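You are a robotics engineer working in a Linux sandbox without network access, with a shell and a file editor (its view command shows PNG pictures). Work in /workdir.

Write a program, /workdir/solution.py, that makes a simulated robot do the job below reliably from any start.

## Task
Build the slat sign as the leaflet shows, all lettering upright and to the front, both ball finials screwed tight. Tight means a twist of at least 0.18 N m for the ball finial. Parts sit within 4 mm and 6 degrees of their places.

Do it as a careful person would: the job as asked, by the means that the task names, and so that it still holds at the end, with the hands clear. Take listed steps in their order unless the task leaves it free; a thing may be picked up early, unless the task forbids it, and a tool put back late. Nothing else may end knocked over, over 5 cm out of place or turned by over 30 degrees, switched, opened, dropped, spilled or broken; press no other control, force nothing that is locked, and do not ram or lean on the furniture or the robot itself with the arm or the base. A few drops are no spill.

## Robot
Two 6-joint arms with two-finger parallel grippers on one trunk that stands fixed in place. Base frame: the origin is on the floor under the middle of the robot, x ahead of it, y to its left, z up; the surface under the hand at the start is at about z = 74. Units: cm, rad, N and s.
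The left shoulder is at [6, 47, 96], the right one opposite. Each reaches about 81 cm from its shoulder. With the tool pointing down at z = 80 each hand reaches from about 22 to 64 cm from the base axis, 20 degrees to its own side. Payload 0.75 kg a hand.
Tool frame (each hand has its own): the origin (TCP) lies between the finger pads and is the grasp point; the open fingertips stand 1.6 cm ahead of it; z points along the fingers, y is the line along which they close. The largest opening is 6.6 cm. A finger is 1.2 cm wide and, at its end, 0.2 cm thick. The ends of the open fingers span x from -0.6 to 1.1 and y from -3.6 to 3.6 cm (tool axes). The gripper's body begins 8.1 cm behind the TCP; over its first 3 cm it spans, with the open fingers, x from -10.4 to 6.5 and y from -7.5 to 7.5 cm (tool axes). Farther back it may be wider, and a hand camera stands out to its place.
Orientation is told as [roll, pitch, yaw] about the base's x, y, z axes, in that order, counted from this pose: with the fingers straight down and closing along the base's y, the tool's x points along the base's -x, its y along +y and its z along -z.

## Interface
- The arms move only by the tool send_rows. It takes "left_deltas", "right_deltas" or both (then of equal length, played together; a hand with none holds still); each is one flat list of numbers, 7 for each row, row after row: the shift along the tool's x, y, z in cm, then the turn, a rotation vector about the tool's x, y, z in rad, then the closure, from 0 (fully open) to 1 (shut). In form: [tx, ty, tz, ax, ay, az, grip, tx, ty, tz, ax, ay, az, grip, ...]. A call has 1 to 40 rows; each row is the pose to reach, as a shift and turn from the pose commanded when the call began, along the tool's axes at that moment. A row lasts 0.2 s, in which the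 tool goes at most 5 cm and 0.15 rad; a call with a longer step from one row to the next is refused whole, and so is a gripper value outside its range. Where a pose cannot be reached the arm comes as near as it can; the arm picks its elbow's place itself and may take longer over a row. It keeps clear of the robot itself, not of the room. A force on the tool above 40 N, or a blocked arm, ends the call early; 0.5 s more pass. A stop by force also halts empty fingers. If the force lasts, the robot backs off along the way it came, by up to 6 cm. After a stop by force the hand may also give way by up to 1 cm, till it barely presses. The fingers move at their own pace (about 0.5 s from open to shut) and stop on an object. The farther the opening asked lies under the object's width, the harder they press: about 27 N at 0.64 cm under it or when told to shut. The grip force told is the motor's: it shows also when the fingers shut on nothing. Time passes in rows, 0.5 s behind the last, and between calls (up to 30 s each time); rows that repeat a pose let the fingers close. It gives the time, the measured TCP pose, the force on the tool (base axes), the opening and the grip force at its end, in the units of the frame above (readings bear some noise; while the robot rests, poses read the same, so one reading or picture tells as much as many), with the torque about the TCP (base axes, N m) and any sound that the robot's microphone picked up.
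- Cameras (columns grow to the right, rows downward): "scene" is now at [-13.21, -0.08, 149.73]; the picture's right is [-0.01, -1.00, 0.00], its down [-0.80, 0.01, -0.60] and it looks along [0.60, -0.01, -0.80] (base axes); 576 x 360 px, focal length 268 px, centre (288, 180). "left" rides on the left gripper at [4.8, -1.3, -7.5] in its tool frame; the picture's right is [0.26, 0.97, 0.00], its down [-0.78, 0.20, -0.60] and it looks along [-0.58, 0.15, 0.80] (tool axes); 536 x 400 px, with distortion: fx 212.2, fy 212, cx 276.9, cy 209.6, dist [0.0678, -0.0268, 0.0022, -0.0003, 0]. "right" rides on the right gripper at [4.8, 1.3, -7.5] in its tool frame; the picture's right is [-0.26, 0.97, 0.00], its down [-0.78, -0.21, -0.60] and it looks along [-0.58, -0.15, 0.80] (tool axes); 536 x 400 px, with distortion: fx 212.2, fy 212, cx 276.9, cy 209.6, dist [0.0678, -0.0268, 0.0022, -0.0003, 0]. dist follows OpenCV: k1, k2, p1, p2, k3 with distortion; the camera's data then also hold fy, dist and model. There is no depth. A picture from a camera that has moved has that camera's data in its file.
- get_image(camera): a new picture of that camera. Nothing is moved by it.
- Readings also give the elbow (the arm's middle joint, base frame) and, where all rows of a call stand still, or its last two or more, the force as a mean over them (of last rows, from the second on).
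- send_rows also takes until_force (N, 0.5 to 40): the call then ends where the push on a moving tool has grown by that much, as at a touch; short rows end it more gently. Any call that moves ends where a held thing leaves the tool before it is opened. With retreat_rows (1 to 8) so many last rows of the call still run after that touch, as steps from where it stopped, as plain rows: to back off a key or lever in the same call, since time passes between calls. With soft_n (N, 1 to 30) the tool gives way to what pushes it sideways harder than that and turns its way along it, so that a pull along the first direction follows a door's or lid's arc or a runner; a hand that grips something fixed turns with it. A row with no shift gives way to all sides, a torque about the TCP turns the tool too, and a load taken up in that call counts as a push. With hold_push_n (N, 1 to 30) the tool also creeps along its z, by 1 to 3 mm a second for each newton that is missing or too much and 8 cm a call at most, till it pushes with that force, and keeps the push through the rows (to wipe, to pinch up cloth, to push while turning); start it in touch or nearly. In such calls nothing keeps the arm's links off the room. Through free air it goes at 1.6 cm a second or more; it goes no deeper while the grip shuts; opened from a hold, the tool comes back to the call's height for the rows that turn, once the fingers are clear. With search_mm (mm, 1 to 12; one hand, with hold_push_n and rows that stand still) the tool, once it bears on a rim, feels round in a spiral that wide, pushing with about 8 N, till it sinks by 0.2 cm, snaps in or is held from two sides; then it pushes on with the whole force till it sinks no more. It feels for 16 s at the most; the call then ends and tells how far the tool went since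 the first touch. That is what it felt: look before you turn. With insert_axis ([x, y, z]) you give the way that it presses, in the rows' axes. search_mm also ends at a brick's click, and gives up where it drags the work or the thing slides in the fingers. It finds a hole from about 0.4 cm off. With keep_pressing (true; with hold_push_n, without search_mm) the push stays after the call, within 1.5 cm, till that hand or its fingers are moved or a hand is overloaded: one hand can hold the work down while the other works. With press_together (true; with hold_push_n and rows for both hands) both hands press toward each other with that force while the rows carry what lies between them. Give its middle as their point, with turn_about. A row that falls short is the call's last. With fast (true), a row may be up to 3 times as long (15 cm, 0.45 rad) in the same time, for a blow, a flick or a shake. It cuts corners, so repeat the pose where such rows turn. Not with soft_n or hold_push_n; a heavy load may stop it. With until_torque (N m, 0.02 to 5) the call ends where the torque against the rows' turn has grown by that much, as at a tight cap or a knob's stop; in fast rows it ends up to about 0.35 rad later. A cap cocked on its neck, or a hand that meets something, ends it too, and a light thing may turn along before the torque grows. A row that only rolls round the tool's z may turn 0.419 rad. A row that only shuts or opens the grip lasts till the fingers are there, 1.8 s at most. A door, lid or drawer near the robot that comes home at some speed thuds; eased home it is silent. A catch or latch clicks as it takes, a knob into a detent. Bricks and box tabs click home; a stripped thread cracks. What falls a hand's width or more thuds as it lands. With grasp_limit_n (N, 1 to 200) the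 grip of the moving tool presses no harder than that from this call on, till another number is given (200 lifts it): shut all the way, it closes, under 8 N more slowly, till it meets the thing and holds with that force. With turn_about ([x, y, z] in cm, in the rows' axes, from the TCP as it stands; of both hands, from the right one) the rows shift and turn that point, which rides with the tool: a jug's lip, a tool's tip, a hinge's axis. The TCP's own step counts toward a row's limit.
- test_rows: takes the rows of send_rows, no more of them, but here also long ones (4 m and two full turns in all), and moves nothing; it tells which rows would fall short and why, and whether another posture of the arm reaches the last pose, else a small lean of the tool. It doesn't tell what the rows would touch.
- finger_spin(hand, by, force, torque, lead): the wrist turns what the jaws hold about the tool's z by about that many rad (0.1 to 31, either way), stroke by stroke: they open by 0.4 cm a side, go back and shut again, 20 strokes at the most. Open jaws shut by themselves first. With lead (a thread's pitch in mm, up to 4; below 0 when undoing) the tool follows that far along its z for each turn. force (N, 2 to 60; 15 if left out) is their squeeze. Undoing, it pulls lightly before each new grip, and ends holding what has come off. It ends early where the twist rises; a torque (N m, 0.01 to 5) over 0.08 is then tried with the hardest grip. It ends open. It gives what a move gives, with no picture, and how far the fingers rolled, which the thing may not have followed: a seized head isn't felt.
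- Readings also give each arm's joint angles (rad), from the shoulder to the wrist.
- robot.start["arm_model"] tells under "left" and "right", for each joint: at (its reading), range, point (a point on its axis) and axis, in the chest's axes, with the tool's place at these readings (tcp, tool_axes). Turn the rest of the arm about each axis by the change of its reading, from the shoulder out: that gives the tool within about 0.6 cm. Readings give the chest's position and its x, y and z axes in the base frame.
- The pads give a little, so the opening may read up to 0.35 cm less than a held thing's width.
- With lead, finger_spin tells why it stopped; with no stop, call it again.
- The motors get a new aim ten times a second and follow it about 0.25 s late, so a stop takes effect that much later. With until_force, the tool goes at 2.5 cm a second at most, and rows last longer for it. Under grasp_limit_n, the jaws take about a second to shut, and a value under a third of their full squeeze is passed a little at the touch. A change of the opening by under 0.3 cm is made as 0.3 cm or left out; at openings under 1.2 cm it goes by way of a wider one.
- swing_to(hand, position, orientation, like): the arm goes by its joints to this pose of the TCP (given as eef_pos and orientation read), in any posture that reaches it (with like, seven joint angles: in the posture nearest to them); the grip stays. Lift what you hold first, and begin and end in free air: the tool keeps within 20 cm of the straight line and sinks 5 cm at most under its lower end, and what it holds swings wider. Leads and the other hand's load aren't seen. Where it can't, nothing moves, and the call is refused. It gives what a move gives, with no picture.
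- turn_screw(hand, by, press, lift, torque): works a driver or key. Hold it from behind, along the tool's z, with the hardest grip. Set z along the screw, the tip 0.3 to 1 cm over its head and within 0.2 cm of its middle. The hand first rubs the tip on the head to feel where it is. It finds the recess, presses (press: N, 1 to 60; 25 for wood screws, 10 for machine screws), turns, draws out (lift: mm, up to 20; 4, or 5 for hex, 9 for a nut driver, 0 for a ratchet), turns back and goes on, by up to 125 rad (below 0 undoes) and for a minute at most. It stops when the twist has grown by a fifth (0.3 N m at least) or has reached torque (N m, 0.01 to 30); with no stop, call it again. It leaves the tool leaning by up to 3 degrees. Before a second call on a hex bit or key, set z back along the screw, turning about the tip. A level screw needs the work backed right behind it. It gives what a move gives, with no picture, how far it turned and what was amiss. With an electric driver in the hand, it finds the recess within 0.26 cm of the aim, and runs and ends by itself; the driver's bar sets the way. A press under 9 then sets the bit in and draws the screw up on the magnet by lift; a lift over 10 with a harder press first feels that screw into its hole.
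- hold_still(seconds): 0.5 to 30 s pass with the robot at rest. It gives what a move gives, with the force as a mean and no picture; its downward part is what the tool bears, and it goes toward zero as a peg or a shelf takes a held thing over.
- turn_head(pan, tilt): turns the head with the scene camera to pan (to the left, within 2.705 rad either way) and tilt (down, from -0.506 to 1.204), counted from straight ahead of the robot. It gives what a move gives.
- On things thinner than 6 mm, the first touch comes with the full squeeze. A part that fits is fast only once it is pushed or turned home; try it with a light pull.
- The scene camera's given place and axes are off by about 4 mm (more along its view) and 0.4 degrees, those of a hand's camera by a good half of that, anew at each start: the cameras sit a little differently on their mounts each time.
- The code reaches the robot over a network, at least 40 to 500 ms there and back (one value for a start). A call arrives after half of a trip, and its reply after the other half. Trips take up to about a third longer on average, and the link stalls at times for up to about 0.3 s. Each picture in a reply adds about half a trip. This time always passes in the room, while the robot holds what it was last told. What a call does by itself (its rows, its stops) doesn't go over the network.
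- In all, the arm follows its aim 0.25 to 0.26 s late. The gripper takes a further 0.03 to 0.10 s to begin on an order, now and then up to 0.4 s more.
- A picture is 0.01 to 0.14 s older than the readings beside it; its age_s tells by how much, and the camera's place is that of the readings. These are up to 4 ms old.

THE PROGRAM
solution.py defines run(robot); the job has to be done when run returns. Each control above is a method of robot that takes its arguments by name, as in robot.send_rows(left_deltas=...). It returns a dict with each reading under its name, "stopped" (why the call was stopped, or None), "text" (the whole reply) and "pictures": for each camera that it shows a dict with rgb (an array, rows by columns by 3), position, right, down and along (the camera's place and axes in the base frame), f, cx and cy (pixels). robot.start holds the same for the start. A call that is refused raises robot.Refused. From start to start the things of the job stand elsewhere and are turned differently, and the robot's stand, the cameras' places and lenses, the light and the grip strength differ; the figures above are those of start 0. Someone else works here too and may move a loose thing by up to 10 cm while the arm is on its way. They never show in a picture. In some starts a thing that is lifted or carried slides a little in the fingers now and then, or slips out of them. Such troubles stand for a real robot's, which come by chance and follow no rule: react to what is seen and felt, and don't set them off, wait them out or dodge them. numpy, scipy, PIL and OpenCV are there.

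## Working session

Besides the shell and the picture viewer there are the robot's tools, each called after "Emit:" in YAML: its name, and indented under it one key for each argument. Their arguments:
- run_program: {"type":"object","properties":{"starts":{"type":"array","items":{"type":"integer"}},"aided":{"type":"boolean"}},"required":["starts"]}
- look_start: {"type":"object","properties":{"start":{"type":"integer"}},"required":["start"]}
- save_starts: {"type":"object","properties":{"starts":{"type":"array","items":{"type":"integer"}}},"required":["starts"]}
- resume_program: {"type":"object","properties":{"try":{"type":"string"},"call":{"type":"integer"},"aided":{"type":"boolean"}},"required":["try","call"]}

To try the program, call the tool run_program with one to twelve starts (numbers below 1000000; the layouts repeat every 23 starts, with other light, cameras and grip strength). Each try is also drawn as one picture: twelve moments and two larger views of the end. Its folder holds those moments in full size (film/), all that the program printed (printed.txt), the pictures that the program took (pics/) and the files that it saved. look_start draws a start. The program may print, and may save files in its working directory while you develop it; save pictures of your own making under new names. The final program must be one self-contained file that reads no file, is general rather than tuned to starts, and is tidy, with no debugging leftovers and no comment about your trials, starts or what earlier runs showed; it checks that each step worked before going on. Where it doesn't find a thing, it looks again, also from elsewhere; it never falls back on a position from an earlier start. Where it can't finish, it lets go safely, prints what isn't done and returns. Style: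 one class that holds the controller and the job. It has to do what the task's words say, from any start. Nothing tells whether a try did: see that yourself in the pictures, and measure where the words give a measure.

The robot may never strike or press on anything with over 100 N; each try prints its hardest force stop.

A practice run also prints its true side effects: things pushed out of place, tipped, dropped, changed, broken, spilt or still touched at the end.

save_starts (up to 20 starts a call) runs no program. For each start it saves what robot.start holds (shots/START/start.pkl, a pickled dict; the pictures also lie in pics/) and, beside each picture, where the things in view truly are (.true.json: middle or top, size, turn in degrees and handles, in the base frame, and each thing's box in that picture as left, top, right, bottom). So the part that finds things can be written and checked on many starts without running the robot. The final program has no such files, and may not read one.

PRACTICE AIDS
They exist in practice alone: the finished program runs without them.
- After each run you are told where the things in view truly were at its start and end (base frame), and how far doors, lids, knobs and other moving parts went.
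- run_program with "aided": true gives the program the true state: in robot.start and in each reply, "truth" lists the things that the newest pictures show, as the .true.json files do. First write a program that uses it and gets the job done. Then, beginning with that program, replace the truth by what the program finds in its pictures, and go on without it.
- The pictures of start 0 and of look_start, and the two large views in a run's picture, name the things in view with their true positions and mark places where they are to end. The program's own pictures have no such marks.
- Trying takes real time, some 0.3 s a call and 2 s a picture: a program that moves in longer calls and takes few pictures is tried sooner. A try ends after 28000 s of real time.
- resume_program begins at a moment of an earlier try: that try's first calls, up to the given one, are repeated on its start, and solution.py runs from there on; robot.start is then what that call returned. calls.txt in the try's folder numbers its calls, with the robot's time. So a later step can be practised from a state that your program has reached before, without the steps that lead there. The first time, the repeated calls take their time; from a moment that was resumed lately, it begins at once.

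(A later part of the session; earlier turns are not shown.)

```bash
cd /workdir && cat src/00_head* src/10_geo* src/20_shapes* src/25_holds*
```

```text
"""Builds the slat sign with two arms.

Parts, arms and cameras are frames in one tree, with one joint Gaussian over their errors. Each
picture corrects it by laying the edges of the parts' known shapes on the edges that show. Moves
are planned in joint space against the same shapes. Units are cm, rad, N and s.
"""
import heapq
import itertools
from types import SimpleNamespace

import cv2
import numpy as np
from scipy.ndimage import map_coordinates
from scipy.optimize import linear_sum_assignment
from scipy.spatial import ConvexHull
from scipy.spatial.transform import Rotation

X, Y, Z = np.eye(3)
DEG = np.pi / 180
TABLE = 74.0

# The arms.
JOINTS = [0, 1, 3, 4, 5, 6]
UPPER_ARM, FOREARM, HAND = np.array([5.95, 0, 30.0]), 30.0, 19.97
LOWEST = np.array([-2.0, -1.7, 0.33, -2.4, 0.22, -2.95])
HIGHEST = np.array([2.0, 1.19, 2.95, 2.4, 2.1, 2.95])
MASSES = np.array([0.79, 0.32, 0.41, 0.115, 0.6])
GIVE = np.array([3, 3, 3, 12, 15, 30]) * 1e-3
STICKING = np.array([5.5, 12, 9, 2, 3, 6]) * 1e-3
WOBBLE = np.array([0.07] * 3 + [0.003] * 3)
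SLIP = np.array([0.15, 0.05, 0.15, 0.02, 0.03, 0.008])
LEVERS = np.array([45, 45, 35, 18, 20, 10])
OPEN = 6.6
FAR = 10.0
DOWN = np.diag([-1.0, 1.0, -1.0])
TIP = np.array([0.25, 0, 1.6])
LOOKOUTS = (33, 20, 99, 0, 0), (31, 10, 94, -75, 5), (44, 12, 100, -35, 25)

# The kit, and its order in the leaflet: slats from the bottom up, stars from left to right.
SLATS = ("green", "blue", "white", "yellow", "red")
STARS = ("red", "white", "blue")
FOOT_HEIGHT, POST_X, POST_HEIGHT, TENON, STUD = 3.6, 8.9, 18.7, 2.5, 2.4
BALL, STROKE, TIGHT, AMPLE_TWIST = 2.3 * Z, 5.6, 0.18, 0.26
SLAT_HEIGHT, SPACER_HEIGHT, RAIL_HEIGHT, STAR_PITCH = 2.9, 0.8, 1.4, 4.8

# Where both arms reach the top of the sign from above: the foot's x, y and yaw.
SITE = np.array([30.0, 0.0, -92 * DEG])
CHART_CORNER, CHART_CELL = np.array([21, -27, 0]), np.array([1.5, 1.5, 7.5 * DEG])
HAULS = np.r_[np.outer([3, 1.5], np.exp(2j * np.pi * np.arange(12) / 12)).ravel(), 0]
PIN_PRESS = 8.0

# Colours, as ranges of (brightness, red over green, blue over green), in logs against the table's.
TINTS = {
    "brown": ((-1.3, 0.0, -0.16), (-0.3, 0.28, 0.1)),
    "wood": ((-1.2, -0.05, -0.45), (0.1, 0.25, -0.075)),
    "post": ((-1.4, 0.02, -0.6), (-0.17, 0.3, -0.11)),
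    "dark": ((-4, -0.5, -0.35), (-0.62, 0.25, 0.5)),
    "white": ((-0.6, -0.4, 0.05), (1.5, -0.04, 0.34)),
    "red": ((-2.2, 0.33, -0.4), (0.1, 3, 0.5)),
    "green": ((-2.2, -3, -0.45), (0.1, -0.22, 0.15)),
    "blue": ((-2.2, -2, 0.33), (0.2, 0, 3)),
    "yellow": ((-1.4, -0.15, -3), (0.4, 0.22, -0.36)),
}


def require(condition, trouble):
    if not condition:
        raise RuntimeError(trouble)


# ---------------------------------------------------------------------------------------------
# Poses and kinematics. Most of these functions take stacks of their arguments, too.

def unit(v):
    v = np.asarray(v, float)
    return v / np.maximum(np.linalg.norm(v, axis=-1, keepdims=True), 1e-12)


def length(v):
    return np.linalg.norm(v, axis=-1)


def wrap(angle, period=2 * np.pi):
    return (angle + period / 2) % period - period / 2


def rot(vector):
    """The matrix of a rotation vector."""
    vector = np.asarray(vector, float)
    matrices = Rotation.from_rotvec(vector.reshape(-1, 3)).as_matrix()
    return matrices.reshape(vector.shape + (3,))


def pose(place=(0, 0, 0), axes=np.eye(3)):
    out = np.zeros(np.broadcast_shapes(np.shape(place)[:-1], np.shape(axes)[:-2]) + (4, 4))
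    out[..., :3, :3], out[..., :3, 3], out[..., 3, 3] = axes, place, 1
    return out


def shift(x=0.0, y=0.0, z=0.0):
    return pose(np.stack(np.broadcast_arrays(x, y, z), -1))


def turn(axis, angle):
    return pose(axes=rot(np.multiply.outer(angle, axis)))


def upright(x, y, z, yaw):
    return shift(x, y, z) @ turn(Z, yaw)


def leaning(heading, lean, spin=0.0):
    """A tool that points down, leans toward a heading and is spun about its own axis."""
    return turn(Z, heading) @ turn(Y, -np.asarray(lean)) @ pose(axes=DOWN) @ turn(Z, spin)


def inv(t):
    back = np.swapaxes(t[..., :3, :3], -1, -2)
    return pose(-(back @ t[..., :3, 3:])[..., 0], back)


def apply(t, points):
    return np.asarray(points, float) @ np.swapaxes(t[..., :3, :3], -1, -2) + (
        t[..., None, :3, 3] if t.ndim > 2 else t[:3, 3])


def twist(t):
    """The shift and the rotation vector of a pose."""
    vectors = Rotation.from_matrix(t[..., :3, :3].reshape(-1, 3, 3)).as_rotvec()
    return np.concatenate([t[..., :3, 3], vectors.reshape(t.shape[:-2] + (3,))], -1)


def untwist(v):
    v = np.asarray(v, float)
    return pose(v[..., :3], rot(v[..., 3:]))


def between(a, b, shares):
    """Poses on the straight way from one pose to another."""
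    return a @ untwist(np.multiply.outer(shares, twist(inv(a) @ b)))


def screws(t):
    """How the six small motions of a frame look in the base frame."""
    axes = t[:3, :3]
    return np.block([[axes, np.cross(t[:3, 3], axes.T).T], [0 * axes, axes]])


def yaw_of(t):
    return np.arctan2(t[..., 1, 0], t[..., 0, 0])


def grid(*ranges):
    """All combinations of these values, as one flat array for each range."""
    return [g.ravel() for g in np.meshgrid(*ranges, indexing="ij")]


def joint_axes(side):
    return np.array([-side * Z, Y, Y, -side * Z, Y, -side * Z])


def chain(side, q):
    """The frames of the six joints and of the tool, seen from the shoulder (left: side = 1)."""
    steps = 0 * Z, 0 * Z, UPPER_ARM, FOREARM * Z, 0 * Z, 0 * Z
    frames = [np.eye(4)]
    for step, axis, angle in zip(steps, joint_axes(side), np.moveaxis(q, -1, 0)):
        frames.append(frames[-1] @ pose(step, rot(np.multiply.outer(angle, axis))))
    return np.stack(frames[1:] + [frames[-1] @ shift(z=HAND)], -3)


def joints_for(side, tool):
    """The joint angles, elbow up, for a tool pose seen from the shoulder."""
    x, y, z = np.moveaxis(tool[..., :3, 3] - HAND * tool[..., :3, 2], -1, 0)
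    upper, crank = length(UPPER_ARM), np.arctan2(UPPER_ARM[0], UPPER_ARM[2])
    cosine = (x * x + y * y + z * z - upper ** 2 - FOREARM ** 2) / (2 * upper * FOREARM)
    bend, swing = np.arccos(np.clip(cosine, -1, 1)), np.arctan2(y, x)
    lift = np.arctan2(np.hypot(x, y), z) - np.arctan2(np.sin(bend), upper / FOREARM + np.cos(bend))
    m = inv(turn(Z, swing) @ turn(Y, lift + bend)) @ tool
    return np.stack([-side * swing, lift - crank, bend + crank,
                     -side * np.arctan2(m[..., 1, 2], m[..., 0, 2]),
                     np.arccos(np.clip(m[..., 2, 2], -1, 1)),
                     -side * np.arctan2(m[..., 2, 1], -m[..., 2, 0])], -1)


def leeway(q):
    """How far a posture is from the nearest limit of the range that is used; below 0 beyond it."""
    return np.minimum(q - LOWEST, HIGHEST - q).min(-1)


def joint_screws(side, frames):
    axes = np.einsum("...jab,jb->...ja", frames[..., :6, :3, :3], joint_axes(side))
    return np.concatenate([np.cross(frames[..., :6, :3, 3], axes), axes], -1)


def sag(side, q):
    """How far the arm's own weight turns each of its soft joints."""
    frames = chain(side, q)
    shoulder, elbow, wrist, tool = (frames[..., j, :3, 3] for j in (1, 2, 3, 6))
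    middles = np.stack([0.3 * shoulder + 0.7 * elbow, 0.6 * elbow + 0.4 * wrist,
                        0.15 * elbow + 0.85 * wrist, 0.7 * wrist + 0.3 * tool,
                        0.53 * wrist + 0.47 * tool - frames[..., 6, :3, 0]], -2)
    weights = np.outer(MASSES, -9.81 * Z) + 0 * middles
    loads = np.concatenate([weights, np.cross(middles, weights)], -1)
    carried = np.triu(np.ones((6, 6)))[:, 1:] @ loads
    return GIVE * (joint_screws(side, frames) * carried).sum(-1) / 100


# ---------------------------------------------------------------------------------------------
# Shapes: convex solids that hide and block, balls that fill them, and points on their edges.

def box(low, high):
    return np.array(list(itertools.product(*zip(low, high))), float)


def slab(x, y, low, high):
    """The corners of a box with these half widths."""
    return box((-x, -y, low), (x, y, high))


def edge(a, b, face, other=None, dark=(0, 0, 0), smooth=False, margin=0.12):
    """Points on an edge between two faces.

    `dark` points to its darker side, if that is known. A smooth edge shows only as an outline.
    """
    a, b = np.array(a, float), np.array(b, float)
    span = max(length(b - a) - 2 * margin, length(b - a) / 3)
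    count = max(1, round(span / 0.25))
    rows = np.zeros((count, 6, 3))
    rows[:, 0] = (a + b) / 2 + np.outer((np.arange(count) + 0.5) / count - 0.5, unit(b - a) * span)
    rows[:, 1:] = (unit(b - a), unit(face), unit(face if other is None else other), dark,
                   (span / count, smooth, 0))
    return rows


def lifted(outline, level, axis=2):
    return np.roll(np.c_[outline, np.full(len(outline), level)], axis + 1, 1)


def prism_edges(outline, low, high, axis=2, ends=(-1, 1)):
    """The edges of a counter-clockwise outline that is drawn out along an axis."""
    levels = {-1: lifted(outline, low, axis), 1: lifted(outline, high, axis)}
    along = np.eye(3)[axis]
    sides = np.roll(levels[1], -1, 0) - levels[1]
    normals = np.cross(sides, along)
    out = []
    for i, normal in enumerate(normals):
        if np.cross(normals[i - 1], normal)[axis] > 0:
            out.append(edge(levels[-1][i], levels[1][i], normals[i - 1], normal))
        out += [edge(levels[end][i], levels[end][i] + sides[i], normal, end * along) for end in ends]
    return out


def slab_edges(x, y, low, high, ends=(-1, 1)):
    return prism_edges([(-x, -y), (x, -y), (x, y), (-x, y)], low, high, ends=ends)


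def ring(radius, sides, start=0.5):
    angles = (np.arange(sides) + start) * 2 * np.pi / sides
    return np.c_[np.cos(angles), np.sin(angles)] * radius


def hole_edges(x, level, width, sides=4):
    rim = lifted(ring(width / 2 / np.cos(np.pi / sides), sides), 0)
    middle = np.array([x, 0, level])
    return [edge(middle + a, middle + b, Z, dark=-unit(a + b), margin=0.12 * (sides == 4))
            for a, b in zip(rim, np.roll(rim, -1, 0))]


def lathe(profile, sides=8):
    return np.concatenate([lifted(ring(radius, sides), level) for radius, level in profile])


def lathe_edges(profile, sides=24):
    """The outlines of a round thing, given by (radius, height) from the bottom up."""
    rims = lathe(profile, sides).reshape(-1, sides, 3)
    sideways = np.roll(rims, -1, 1) - rims
    faces = [np.tile(-Z, (sides, 1)), *np.cross(sideways[:-1], np.diff(rims, axis=0)),
             np.tile(Z, (sides, 1))]
    out = []
    for k, i in np.ndindex(len(rims), sides):
        point, above = rims[k, i], faces[k + 1]
        out.append(edge(point, point + sideways[k, i], faces[k][i], above[i], smooth=True, margin=0))
        if k + 1 < len(rims):
            out.append(edge(point, rims[k + 1, i], above[i - 1], above[i], smooth=True, margin=0))
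    return out


def balls_in(points):
    """Balls (middle and radius) that fill the box round these points."""
    low, size = points.min(0), np.ptp(points, axis=0)
    counts = np.ceil(size / max(size.min(), 0.9) - 0.25).astype(int).clip(1)
    cells = np.array(list(np.ndindex(*counts))) + 0.5
    return np.c_[low + cells * size / counts, np.full(len(cells), 0.58 * (size / counts).max())]


def planes_of(points):
    planes = ConvexHull(points).equations
    return planes[np.unique(planes.round(4), axis=0, return_index=True)[1]]


def shape(solids, edges=(), balls=None):
    points = np.concatenate(solids)
    middle = (points.min(0) + points.max(0)) / 2
    planes = [planes_of(s) for s in solids]
    return SimpleNamespace(
        planes=np.concatenate(planes), counts=[len(p) for p in planes], points=points,
        middle=middle, radius=length(points - middle).max(),
        edges=np.concatenate([np.zeros((0, 6, 3)), *edges]),
        balls=np.concatenate([balls_in(s) for s in solids]) if balls is None else np.array(balls))


def foot_shape():
    label = lifted([(0.65, -7), (3, -7), (3, 7), (0.65, 7)], -4.33, axis=1)
    rim = [edge(a, b, -Y, dark=unit((a + b) / 2 - label.mean(0)))
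           for a, b in zip(label, np.roll(label, -1, 0))]
    holes = [e for x in (-POST_X, POST_X) for e in hole_edges(x, FOOT_HEIGHT, 1.6)]
    size = 11.5, 4.28, 0, FOOT_HEIGHT
    return shape([slab(*size)], slab_edges(*size) + holes + rim)


def post_shape():
    """Its origin lies where the tenon begins; the groove faces along x."""
    outline = [(-1.2, -1.2), (1.2, -1.2), (1.2, -0.45), (0.4, -0.45), (0.4, 0.45), (1.2, 0.45),
               (1.2, 1.2), (-1.2, 1.2)]
    tenon, stud = (0.77, 0.77, -TENON, 0), [(0.25, POST_HEIGHT), (0.25, POST_HEIGHT + STUD)]
    solids = [slab(1.2, 1.2, 0, POST_HEIGHT), slab(*tenon), lathe(stud, 4)]
    return shape(solids, prism_edges(outline, 0, POST_HEIGHT) + slab_edges(*tenon, ends=(-1,))
                 + lathe_edges(stud, 12))


def block_shape(x, y, height):
    return shape([slab(x, y, 0, height)], slab_edges(x, y, 0, height))


def rail_shape():
    holes = [e for x in (-STAR_PITCH, 0, STAR_PITCH) for e in hole_edges(x, RAIL_HEIGHT, 0.88)]
    holes += [e for x in (-POST_X, POST_X) for e in hole_edges(x, RAIL_HEIGHT, 0.8, 10)]
    return shape([slab(10.6, 1.2, 0, RAIL_HEIGHT)], slab_edges(10.6, 1.2, 0, RAIL_HEIGHT) + holes)


def finial_shape():
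    neck, ball = [(0.87, 0), (0.87, 1.0)], [(0.9, 1.0), (1.39, 1.65), (1.39, 2.55), (0.77, 3.2)]
    return shape([lathe(neck), lathe(ball)], lathe_edges(neck) + lathe_edges(ball),
                 balls=[(0, 0, 0.85, 0.85), (0, 0, 2, 1.4)])


def star_shape():
    """Its origin lies at the top of the hole that its peg stands in."""
    outline = ring(np.tile([[2.2], [1.1]], (5, 1)), 10, start=0) + (1.9, 0)
    rays = [outline[[i - 1, i, i + 1, (i + 5) % 10]] for i in range(0, 10, 2)]
    peg = 0.4, 0.4, -1.1, 0.9
    solids = [np.r_[lifted(ray, -0.4, 1), lifted(ray, 0.4, 1)] for ray in rays] + [slab(*peg)]
    return shape(solids, prism_edges(outline, -0.4, 0.4, axis=1) + slab_edges(*peg, ends=(-1,)),
                 balls=balls_in(slab(2, 0.4, -1.1, 4.1)))


def rack_shape(rails, height):
    bars = [box((x - 0.45, -9.6, 0), (x + 0.45, 9.6, height)) for x in (-rails, rails)]
    return shape(bars + [slab(rails + 0.45, 9.8, 0, 0.45)])


def leaflet_shape():
    lean = turn(X, -30 * DEG)
    rim = apply(lean, lifted([(0, -21.5), (30.7, -21.5), (30.7, 21.5), (0, 21.5)], 0, axis=1))
    edges = [edge(a, b, -lean[:3, 1], dark=unit((a + b) / 2 - rim.mean(0)))
             for a, b in zip(rim, np.roll(rim, -1, 0))]
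    return shape([np.r_[rim, rim + 0.5 * Y]], edges)


def surroundings_shape(left):
    """The space kept clear over the other kits and their leaflets; one kit begins this far left."""
    return shape([box((38, left, 70), (100, 120, 80)), box((74, 33, 70), (100, 120, 106)),
                  box((20, -120, 70), (100, -57, 81)), box((55, -120, 70), (100, -62, 106))], balls=[])


def finger_shape(side):
    """One finger in the tool's axes, with its pad's tip at y = 0."""
    flip = np.array([1, side, 1])
    tip = np.array([(-0.23, 0.03, 1.6), (0.73, 0.03, 1.6), (0.73, 0.19, 1.6), (-0.23, 0.19, 1.6),
                    (-2.27, 0.58, -4), (1.43, 1.85, -2), (2.0, 0.4, -2), (-1.5, 1.85, -2),
                    (-2.3, 2.3, -4.6)]) * flip
    root = np.array([(x, y, z) for y in (0.3, 2.4) for x, z in
                     [(1.7, -2), (2.9, -3.2), (3, -4.6), (2.3, -7.6), (-2.7, -7.6), (-2.5, -4.6)]])
    pad, outer = flip * (0, -1, -0.1), flip * (0, 1, 0.46)
    edges = [edge(tip[0], tip[4], pad, (-1, 0, 0.36), X, smooth=True),
             edge(tip[2], tip[5], (1, 0, 0.2), outer, side * -Y, smooth=True),
             edge(tip[0], tip[1], pad, Z, -Z, smooth=True)]
    balls = np.array([(0, 0.15, 1.4, 0.2), (0.55, 0.15, 1.4, 0.2), (-0.15, 0.3, 0.9, 0.33),
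                      (0.55, 0.3, 0.9, 0.33), (-0.3, 0.52, 0.2, 0.45), (0.6, 0.52, 0.2, 0.45),
                      (-0.5, 0.8, -0.7, 0.6), (0.65, 0.8, -0.7, 0.6), (-0.8, 1.15, -2, 0.85),
                      (1, 1.15, -2, 0.85), (-1.3, 1.4, -4, 1.15), (1.8, 1.4, -4, 1.2),
                      (-1.4, 1.4, -6.3, 1.3), (1.3, 1.4, -6.3, 1.3)]) * (1, side, 1, 1)
    return shape([tip, root * flip], edges, balls)


def hand_shape(side):
    """The gripper's body with its cameras."""
    return shape([box((-3, -7.5, -10.2), (1.7, 7.5, -7.6)), box((-3.8, -3, -21), (2.2, 3, -10)),
                  box((-10.4, -2.5, -14.2), (-4, 0, -9.8)), box((-10.4, 0, -14.2), (-4, 2.5, -9.8)),
                  box((3.6, -1.6 - 1.3 * side, -10), (6.6, 1.6 - 1.3 * side, -7.1))])



def holds_of(width, opening, lift, xs, zs, sides, leans, tilts=0, beside=False):
    """Ways to take a part, each as three tool poses in its frame that lead up to the grasp.

    The fingertips end at (x, z), and the hand leans about the line along which they close. It may
    also be tilted across that line for the take; the part then turns with the pads. From beside,
    a square part can be held by two corners, too.
    """
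    x, z, yaw, lean, tilt = grid(xs, zs, np.arange(sides) * 2 * np.pi / sides,
                                 np.multiply(leans, DEG), np.multiply(tilts, DEG))
    tips, backs = turn(Z, yaw) @ shift(x, 0, z), shift(z=[4.5, 2, 0])
    hands = (shift(0.7 * beside) @ leaning(0, lean) @ pose(-TIP))[:, None]
    ways = hands @ inv(backs) if beside else backs @ hands
    corners = beside * np.abs(np.sin(2 * yaw))
    return SimpleNamespace(
        widths=width * (1 + 0.41 * corners), opening=opening, lift=lift, held=tips[:, None] @ ways,
        taken=(tips @ turn(X, tilt))[:, None] @ ways,
        costs=0.5 * np.abs(x) + 4 * np.abs(lean) + 30 * np.abs(tilt) + corners * (30 - 19 * lean))


def hauled(place, hole, step):
    """Where the foot (x, y, yaw) gets to when a hole is drawn by a short step, given as x + iy.

    The far end trails. Pushing it ahead is less sure, which the second result puts a price on.
    """
    along = hole * np.exp(1j * place[..., 2])
    swing = np.angle(POST_X + 11.5 + step / along)
    middle = place[..., 0] + 1j * place[..., 1] + step + POST_X * along * (1 - np.exp(1j * swing))
    return (np.stack([middle.real, middle.imag, place[..., 2] + swing], -1),
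            np.minimum((step / along).real, 0) ** 2 / 4)


def unrest(places):
    """What it costs to leave the foot at these places."""
    off = np.concatenate([places[..., :2] - SITE[:2], wrap(places[..., 2:] - SITE[2])], -1)
    return length(off / (1.5, 0.7, 3.5 * DEG)) ** 2


def charted(table, places):
    """Reads a table over the foot's places."""
    cells = (places - CHART_CORNER) / CHART_CELL
    cells[..., 2] %= table.shape[2] - 1
    return map_coordinates(table, np.moveaxis(cells, -1, 0), order=1, cval=500)
```

```bash
cd /workdir && cat src/30_vision* src/40_frames*
```

```text
# ---------------------------------------------------------------------------------------------
# Pictures.

def view_of(picture, camera):
    rgb = np.asarray(picture["rgb"], np.float32)
    return SimpleNamespace(
        camera=camera, rgb=rgb, image=cv2.GaussianBlur(rgb, (0, 0), 0.6), oriented=None, tints=None,
        size=np.array(rgb.shape[1::-1]), dist=np.array(picture.get("dist", np.zeros(5)), float),
        focal=np.array([picture["f"], picture.get("fy", picture["f"])]),
        centre=np.array([picture["cx"], picture["cy"]]) - 0.5)


def camera_pose(picture):
    axes = np.array([picture["right"], picture["down"], picture["along"]]).T
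    return pose(picture["position"], Rotation.from_matrix(axes).as_matrix())


def project(view, points, camera=None):
    """The pixels of points in the base frame, and which of them lie in the picture."""
    local = apply(inv(view.camera.world if camera is None else camera), points)
    x, y = np.moveaxis(local[..., :2] / np.maximum(local[..., 2:], 1e-3), -1, 0)
    k1, k2, p1, p2, k3 = view.dist
    ahead = (local[..., 2] > 1) & (x * x + y * y < 2.8)
    r = np.minimum(x * x + y * y, 2.8)
    gain = 1 + r * (k1 + r * (k2 + r * k3))
    bent = np.stack([x * gain + 2 * p1 * x * y + p2 * (r + 2 * x * x),
                     y * gain + 2 * p2 * x * y + p1 * (r + 2 * y * y)], -1)
    pixels = np.clip(bent * view.focal + view.centre, -3000, 3000)
    return pixels, ahead & (pixels > 3).all(-1) & (pixels < view.size - 4).all(-1)


def sample(image, pixels):
    table = np.asarray(pixels, np.float32).reshape(len(pixels), -1, 2)
    values = cv2.remap(image, table, None, cv2.INTER_LINEAR, borderMode=cv2.BORDER_REPLICATE)
    return values.reshape(pixels.shape[:-1] + image.shape[2:])


def hidden(eye, points, nodes):
    """Which points lie behind a solid of these nodes."""
    out = np.zeros(len(points), bool)
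    for node in nodes:
        back = inv(node.world)
        start, form = apply(back, eye), node.shape
        rays = apply(back, points) - start
        share = np.clip(rays @ (form.middle - start) / (rays * rays).sum(1), 0, 1)
        near = ~out & (length(start + share[:, None] * rays - form.middle) < form.radius)
        if near.any():
            rate = rays[near] @ form.planes[:, :3].T
            gap = form.planes[:, :3] @ start + form.planes[:, 3] + 0.01
            cross = -gap / np.where(np.abs(rate) < 1e-9, 1e-9, rate)
            firsts = np.cumsum([0] + form.counts[:-1])
            enter = np.maximum.reduceat(np.where(rate <= -1e-9, cross, 0), firsts, 1)
            leave = np.minimum.reduceat(np.where(rate > -1e-9, cross, 9), firsts, 1)
            reach = 1 - 0.03 / length(rays[near])[:, None]
            out[near] = ((enter > 0) & (enter < np.minimum(leave, reach))).any(1)
    return out


def marks_of(view, nodes, blockers):
    """The edge points of these nodes that should show in a view."""
    edges = np.concatenate([node.shape.edges for node in nodes])
    owner = np.repeat(np.arange(len(nodes)), [len(node.shape.edges) for node in nodes])
    worlds = np.array([node.world for node in nodes])[owner]
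    turned = np.einsum("nab,nkb->nka", worlds[:, :3, :3], edges[:, :5])
    points, eye = turned[:, 0] + worlds[:, :3, 3], view.camera.world[:3, 3]
    facing = np.einsum("na,nfa->nf", unit(eye - points), turned[:, 2:4])
    smooth = edges[:, 5, 1] > 0
    pixels, shown = project(view, points)
    shown &= np.where(smooth, facing.prod(1) < 0, facing.max(1) > 0.03)
    shown[shown] = ~hidden(eye, points[shown], blockers)
    along, darker = (project(view, points + 0.01 * turned[:, k])[0] - pixels for k in (1, 4))
    normals = unit(along) @ np.array([[0.0, 1], [-1, 0]])
    weights = np.minimum(1, length(along) * 100 * edges[:, 5, 0] / 3)
    weights *= np.where(smooth, 1, np.clip(np.abs(facing).min(1) / 0.2, 0.15, 1))
    totals = np.bincount(owner, weights * shown, len(nodes))
    variances = (0.6 ** 2 + (0.025 * view.focal[0] / length(points - eye)) ** 2) * (1 + totals / 60)[owner]
    return SimpleNamespace(
        nodes=nodes, owner=owner[shown], local=edges[shown, 0], normals=normals[shown],
        weights=weights[shown], totals=totals, trust=(weights / variances)[shown],
        dark=np.sign((darker * normals).sum(1).round(6))[shown])


def trace(view, marks):
    """The marks' pixels, and how these follow a small motion given in the base frame."""
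    worlds = np.array([node.world for node in marks.nodes])[marks.owner]
    points = np.einsum("nab,nb->na", worlds[:, :3, :3], marks.local) + worlds[:, :3, 3]
    pixels = project(view, points + 0.01 * np.array([0 * X, X, Y, Z])[:, None])[0]
    slope = np.moveaxis(pixels[1:] - pixels[0], 0, -1) * 100
    return pixels[0], np.concatenate([slope, np.cross(points[:, None], slope)], -1)


def edges_near(view, pixels, marks, radius):
    """How far along each mark's normal the likeliest edge lies, and its strength from 0 to 1."""
    steps = np.arange(-radius - 1, radius + 1.01, 0.5)
    line = pixels[:, None] + steps[:, None] * marks.normals[:, None]
    aside = marks.normals[:, None, ::-1] * (1, -1)
    profile = sum(sample(view.image, line + k * aside) for k in (-1, 0, 1)) / 3
    slope = profile[:, 2:] - profile[:, :-2]
    size = length(slope) * (slope.sum(2) * marks.dark[:, None] <= 0)
    mid, before, after = size[:, 1:-1], size[:, :-2], size[:, 2:]
    contrast = mid / np.sqrt(profile[:, 2:-2].mean(2) / 100 + 0.1)
    merit = np.where((mid >= before) & (mid > after), contrast / (contrast + 12), 0)
    best = (merit * np.exp(-0.7 * (steps[2:-2] / radius) ** 2)).argmax(1)
    pick = np.arange(len(best)), best
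    bend = np.minimum(before[pick] + after[pick] - 2 * mid[pick], -1e-6)
    offsets = steps[2:-2][best] + 0.25 * np.clip((before[pick] - after[pick]) / bend, -1, 1)
    return offsets, np.clip((contrast[pick] - 2.5) / 7, 0, 1) * (merit[pick] > 0)


def oriented(view, blur):
    """Edge strength across each of 12 directions, spread by this many pixels."""
    if view.oriented is None:
        gx, gy = (cv2.Sobel(view.image, cv2.CV_32F, *d, scale=1 / 8) for d in ((1, 0), (0, 1)))
        gain = 1 / (view.image.mean(2) / 100 + 0.1)
        xx, xy, yy = ((a * b).sum(2) * gain for a, b in ((gx, gx), (gx, gy), (gy, gy)))
        across = [np.maximum(c * c * xx + 2 * c * s * xy + s * s * yy, 0)
                  for c, s in ring(1, 24, start=0)[:12].astype(np.float32)]
        view.oriented = [a / (a + 60) * (a / (xx + yy + 1e-3)) ** 6 for a in across]
    width = 2 * int(5 * blur) + 1
    return [np.pad(cv2.GaussianBlur(m, (0, 0), blur) - 0.5 * cv2.blur(m, (width, width)), 1)
            for m in view.oriented]


def best_mixes(view, pixels, normals, modes, keep=4):
    """The likeliest mixes of the ways in which marks may be displaced, each of variance 1.

    The search begins on a coarse grid and narrows round its best points.
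    """
    sizes = np.sqrt((modes ** 2).sum(1).mean(0)) + 1e-6
    bins = np.rint(np.arctan2(normals[:, 1], normals[:, 0]) * 12 / np.pi).astype(int) % 12
    step = 1.5
    while np.prod(2 * np.rint(3.3 * sizes / step) + 1) > 150000:
        step *= 1.5
    shifts = step * np.stack(grid(*(np.arange(-n, n + 1) for n in np.rint(3.3 * sizes / step))), 1)
    while True:
        shifts = shifts[length(shifts / sizes) < 4]
        mixes, maps = np.float32(shifts / sizes), oriented(view, 0.55 * step)
        scores = np.zeros(len(mixes))
        for pixel, mode, k in zip(np.float32(pixels + 1.5), np.float32(modes), bins):
            u, v = (mode @ mixes.T + pixel[:, None]).astype(int)
            scores += maps[k][v.clip(0, view.size[1] + 1), u.clip(0, view.size[0] + 1)]
        scores = scores / len(pixels) - 0.003 / step * length(mixes) ** 2
        peaks, least = [], scores.max() - 0.4 * abs(scores.max())
        while len(peaks) < (keep if step < 2 else 25) and scores.max() >= least:
            peaks.append(shifts[scores.argmax()])
            scores[length(shifts - peaks[-1]) < 2.1 * step] = -np.inf
        if step < 2:
            return np.array(peaks) / sizes
        step /= 1.5
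        around = np.stack(grid(*([-1, 0, 1] if size > step / 5 else [0] for size in sizes)), 1)
        shifts = (np.array(peaks)[:, None] + step * around).reshape(-1, len(sizes))


def likeness(tints, colour):
    """How well tints match a colour, from 0 to 1."""
    margins = np.minimum(tints - TINTS[colour][0], TINTS[colour][1] - tints) / (0.3, 0.08, 0.08)
    return np.clip(margins + 0.5, 0, 1).prod(-1)


def spots(colour, weight, xs, ys, zs):
    """Places on a thing that have a colour (its own if None), or with a weight below 0 have not."""
    points = np.stack(grid(xs, ys, zs), 1)
    return [(point, colour, weight / len(points)) for point in points]


def likely_places(view, probes, middle, reach, yaws, keep):
    """The (match, x, y, yaw) at which the coloured spots of a thing on the table match a view best.

    A spot may be allowed several colours; each of them then counts up to its even share.
    """
    cell = 0.4
    pad = int(max(length(point[:2]) for point, _, _ in probes) / cell) + 2
    xs, ys = (m + cell * np.arange(-n - pad, n + pad + 1)
              for m, n in zip(middle, (np.array(reach) / cell).astype(int)))
    rows, columns = len(xs) - 2 * pad, len(ys) - 2 * pad
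    levels = {}
    for height in {point[2] for point, _, _ in probes}:
        pixels, shown = project(view, np.stack(grid(xs, ys, TABLE + height), 1))
        tints = sample(view.tints, pixels.reshape(len(xs), len(ys), 2))
        levels[height] = np.where(shown.reshape(len(xs), -1, 1), tints, 9)
    total, most = np.zeros((len(yaws), rows, columns), np.float32), 0
    for colour in sorted({colour for _, colours, _ in probes for colour in colours}):
        own = [probe for probe in probes if colour in probe[1]]
        maps = {z: np.float32(likeness(levels[z], colour)) for z in {point[2] for point, _, _ in own}}
        share = sum(max(weight, 0) / len(colours) for _, colours, weight in own)
        for sums, axes in zip(total, rot(np.outer(yaws, Z))):
            score = np.zeros_like(sums)
            for point, _, weight in own:
                i, j = np.rint(axes @ point / cell)[:2].astype(int) + pad
                score += weight * maps[point[2]][i:i + rows, j:j + columns]
            sums += np.minimum(score, share)
        most += share
    best, out = total.max(0) / most, []
    for _ in range(keep):
        i, j = np.unravel_index(best.argmax(), best.shape)
        out.append((best[i, j], xs[i + pad], ys[j + pad], yaws[total[:, i, j].argmax()]))
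        best[max(i - 4, 0):i + 5, max(j - 4, 0):j + 5] = -1
    return out


def gaps(points, nodes):
    """About how far each point is from the nearest solid of these nodes; below 0 inside."""
    flat = points.reshape(-1, 3).astype(np.float32)
    out = np.full(len(flat), FAR, np.float32)
    for node in nodes:
        form, back = node.shape, inv(node.world).astype(np.float32)
        near = length(flat - apply(node.world, form.middle).astype(np.float32)) < form.radius + FAR
        if near.any():
            planes = form.planes.astype(np.float32) @ back
            heights = planes[:, :3] @ flat[near].T + planes[:, 3:]
            solids = np.split(heights, np.cumsum(form.counts[:-1]))
            out[near] = np.minimum(out[near], np.min([s.max(0) for s in solids], 0))
    return out.reshape(points.shape[:-1])


def lineage(node):
    return [node] + lineage(node.parent) if node else []


def among(node, nodes):
    return any(node is other for other in nodes)


# ---------------------------------------------------------------------------------------------

class SignBuilder:
    """The controller and the job."""

    def __init__(self, robot):
        self.robot = robot
        self.nodes, self.cov = [], np.zeros((0, 0))
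        self.random = np.random.default_rng(0)
        self.head = self.add("head")
        self.scene = self.add("scene", sigma=[0.4, 0.4, 0.6] + [0.007] * 3, parent=self.head)
        self.arms = self.left, self.right = self.add_arm("left", 1), self.add_arm("right", -1)
        self.left.other, self.right.other = self.right, self.left
        self.add_room()
        self.add_kit()
        self.built = []
        self.read(robot.start)

    # ----------------------------------------------------------------------------- the frames

    def add(self, name, rest=np.eye(4), sigma=0, parent=None, form=None, **extra):
        """A new frame. It lies within about `sigma` of `rest`, as seen from its parent."""
        node = SimpleNamespace(**{"name": name, "shape": form, "known": True, "probes": [],
                                  "colour": None, "arm": None, **extra})
        node.slot = np.arange(6) + len(self.cov)
        self.cov = np.pad(self.cov, (0, 6))
        self.nodes.append(node)
        self.put(node, rest, sigma, parent)
        return node

    def add_arm(self, name, side):
        arm = SimpleNamespace(
            name=name, side=side, q=np.zeros(6), offsets=np.zeros(6), aim=None, closure=0.0,
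            width=OPEN, held=None, lens=None, drag=np.c_[np.zeros(6), STICKING],
            drag_cov=np.tile(np.diag([3e-3, 2e-3]) ** 2, (6, 1, 1)))
        shoulder = self.robot.start["arm_model"][name]["point"][1] + 96 * Z
        arm.base = self.add("base", pose(shoulder), [0.45] * 3 + [0.002] * 3)
        arm.joints = self.add("joints", sigma=np.array([1.5, 1.5, 2, 4, 3, 3]) * DEG,
                              parent=arm.base, arm=arm)
        arm.hand = self.add("hand", sigma=WOBBLE, parent=arm.joints, form=hand_shape(side))
        arm.mount = self.add("mount", sigma=[0.22] * 3 + [0.005] * 3, parent=arm.hand)
        arm.camera = self.add(name, parent=arm.mount)
        arm.grasp = self.add("grasp", parent=arm.hand)
        arm.fingers = [self.add("finger", parent=arm.hand, form=finger_shape(s)) for s in (1, -1)]
        arm.links = [self.add("upper arm", form=shape([box((-3, -4, -4), (7, 4, 33))])),
                     self.add("forearm", form=shape([slab(3, 3.2, -3, 33)]))]
        arm.body = [arm.hand, *arm.fingers, *arm.links]
        return arm

    def add_room(self):
        self.table = self.add("table", form=shape([box((10, -150, 60), (150, 150, TABLE))], balls=[]))
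        self.add("platform", form=shape([box((-40, -60, 60), (18.5, 60, 83.6)),
                                         box((-8, 37, 80), (17, 57, 100)),
                                         box((-8, -57, 80), (17, -37, 100))], balls=[]))
        self.surroundings = self.add("other kits", form=surroundings_shape(34))

    def add_kit(self):
        def loose(name, form, probes=()):
            return self.add(name, form=form, probes=list(probes), known=False)

        def stocked(name, form, probes, holder, places, colour=None):
            return [self.add(name, place, [0.06, 0.04, 0.03, 0.015, 0.004, 0.005], holder, form,
                             probes=probes, colour=colour) for place in places]

        span = np.linspace(-1, 1, 9)
        self.foot = loose("foot", foot_shape(), (
            spots("brown", 1, 10.5 * span, [-3, 0, 3], 3.6)
            + spots("dark", 0.4, [-POST_X, POST_X], 0, 3.6)
            + spots("brown", -0.5, 9 * span, [-6, 6], 3.6)
            + spots("brown", -0.3, [-13, 13], [-2, 2], 3.6)))
        self.label_seen = False
        self.rail = loose("cross rail", rail_shape(), (
            spots("wood", 1, [-10, -7.4, -6.3, -3, -1.8, 1.8, 3, 6.3, 7.4, 10], [-0.6, 0.6], 1.4)
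            + spots("dark", 0.6, [-POST_X, -STAR_PITCH, 0, STAR_PITCH, POST_X], 0, 1.4)
            + spots("dark", -0.6, [-6.8, -2.4, 2.4, 6.8], 0, 1.4)
            + spots("wood", -0.8, 9 * span, [-3.2, 3.2], 1.4)
            + spots("wood", -0.2, [-12.2, 12.2], 0, 1.4)))
        self.post_rack = loose("post rack", block_shape(7, 3, 3.2))
        self.posts = stocked(
            "post", post_shape(), spots("post", 1, [-0.7, 0.7], 0, [0, 2, 9, 16, 18.3])
            + spots("post", -0.5, [-2.8, 2.8], 0, [2, 16]) + spots("post", -0.5, 0, 0, [-4, 21.5]),
            self.post_rack, [upright(-4, 0, 3.2, 0), upright(4, 0, 3.2, np.pi)])
        self.slat_rack = loose("slat rack", rack_shape(6.4, 1.3))
        self.slats = stocked(
            "slat", block_shape(8.4, 0.4, SLAT_HEIGHT), spots(None, 1, 7.8 * span, 0, 2.9)
            + spots(None, -0.4, [-9.6, 9.6], 0, 2.9),
            self.slat_rack, shift(0, 4.0 * np.arange(-2, 3), 0.5), SLATS)
        self.spacer_rack = loose("spacer rack", rack_shape(5, 1.6))
        self.spacers = stocked(
            "spacer", block_shape(8.4, 0.4, SPACER_HEIGHT), spots("dark", 1, 7.8 * span, 0, 0.6)
            + spots("dark", -0.8, 7.8 * span[::2], [-1.9, 1.9], 0.6)
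            + spots("dark", -0.2, [-9.4, 9.4], 0, 0.6),
            self.spacer_rack, shift(0, 3.9 * np.arange(-2, 3), 1.2))
        self.finials = [loose("finial", finial_shape(), (
            spots("white", 1, [-0.6, 0, 0.6], [-0.6, 0, 0.6], 2.4)
            + spots("white", -0.8, [-2.5, 2.5], [-1, 1], 2.4)
            + spots("white", -0.8, [-1, 1], [-2.5, 2.5], 2.4)
            + spots("red", -1, [-2, 2], [-2, 2], 2.4))) for _ in range(2)]
        self.star_rack = loose("star rack", block_shape(8.5, 2, 1.8))
        self.stars = stocked(
            "star", star_shape(), spots(None, 1, [-0.6, 0, 0.6], -0.4, [1.5, 2.3])
            + spots(None, -0.3, [-3.3, 3.3], -0.4, 1.5),
            self.star_rack, shift(7.0 * np.arange(-1, 2), 0, 1.8), STARS)
        self.leaflet = loose("leaflet", leaflet_shape(), (
            spots("white", 1, 21 * span, 0.6, 1) + spots("white", -1, 20 * span, -1.2, 0)
            + spots("white", -0.5, [-23, 23], 0.6, 1)))
        self.parts = [self.foot, self.rail, *self.posts, *self.slats, *self.spacers,
                      *self.finials, *self.stars]
        leans, offsets = (np.unique(np.outer([-1, 1], sizes)) for sizes in (
            [0, 5, 10, 15, 20, 27, 30], [0, 1.5, 3, 3.8, 4.5]))
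        for parts, holds in (
                ([self.rail], holds_of(2.4, 4.6, 3, 3.5 * span[::2], 0.45, 2, leans, [-8, 0, 8])),
                (self.posts, holds_of(2.4, 5.4, 4, 0, [6, 8, 10, 12], 8, range(40, 91, 5), beside=True)),
                (self.slats, holds_of(0.8, 2.6, 4.5, offsets, 1.7, 2, leans)),
                (self.spacers, holds_of(0.8, 2.6, 2.5, offsets, 0.15, 2, leans)),
                (self.finials, holds_of(2.8, 4.8, 4, -TIP[0], 0.8, 16, np.arange(0, 51, 10))),
                (self.stars, holds_of(0.8, 3, 2.5, 0, 1.3, 2, leans, np.arange(-15, 16, 3)))):
            for part in parts:
                part.holds = holds

    def put(self, node, rest, sigma, parent=None):
        """Gives a frame a new place, and forgets all else about it."""
        node.rest, node.parent = rest, parent
        node.world = (parent.world if parent else np.eye(4)) @ rest
        self.loosen(node, sigma, 0)

    def loosen(self, node, sigma, keep=1.0):
        """Adds doubt about a frame's place, and keeps only a share of the former error."""
        self.cov[node.slot] *= keep
        self.cov[:, node.slot] *= keep
        self.cov[node.slot, node.slot] += np.square(sigma)

    def hang(self, node, parent, world=None):
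        """Hangs a frame on another one, where it is."""
        world = node.world if world is None else world
        change = np.eye(len(self.cov))
        change[node.slot] = np.linalg.solve(screws(world), self.motion(node) - self.motion(parent))
        self.cov = change @ self.cov @ change.T
        node.parent, node.rest = parent, inv(parent.world) @ world if parent else world
        self.refresh()

    def motion(self, node):
        """How a frame moves, in the base frame, with each of the errors."""
        out = np.zeros((6, len(self.cov)))
        for link in lineage(node):
            out[:, link.slot] = link.screws if link.arm else screws(link.world)
        return out

    def doubt(self, node, seen_from=None):
        """The standard errors of a frame along and about its own axes."""
        rows = np.linalg.solve(screws(node.world), self.motion(node) - self.motion(seen_from))
        return np.sqrt(np.abs(np.diag(rows @ self.cov @ rows.T)))

    def refresh(self, errors=None, commit=False):
        """Works out where all frames lie, with these errors made good."""
        errors = np.zeros(len(self.cov)) if errors is None else errors
        for node, step in zip(self.nodes, untwist(errors.reshape(-1, 6))):
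            if node.arm:
                arm, offsets = node.arm, node.arm.offsets + errors[node.slot]
                frames = arm.base.world @ chain(arm.side, arm.q + offsets)
                node.world, node.screws = frames[6], joint_screws(arm.side, frames).T
                arm.links[0].rest, arm.links[1].rest = frames[1:3]
                arm.offsets = offsets if commit else arm.offsets
            else:
                local = node.rest @ step
                node.world = node.parent.world @ local if node.parent else local
                node.rest = local if commit else node.rest

    def things(self, but=()):
        """All solid frames whose place is known."""
        return [node for node in self.nodes if node.shape and not among(node, but)
                and all(link.known for link in lineage(node))]

    def children(self, node):
        return [other for other in self.nodes if other.parent is node]
```

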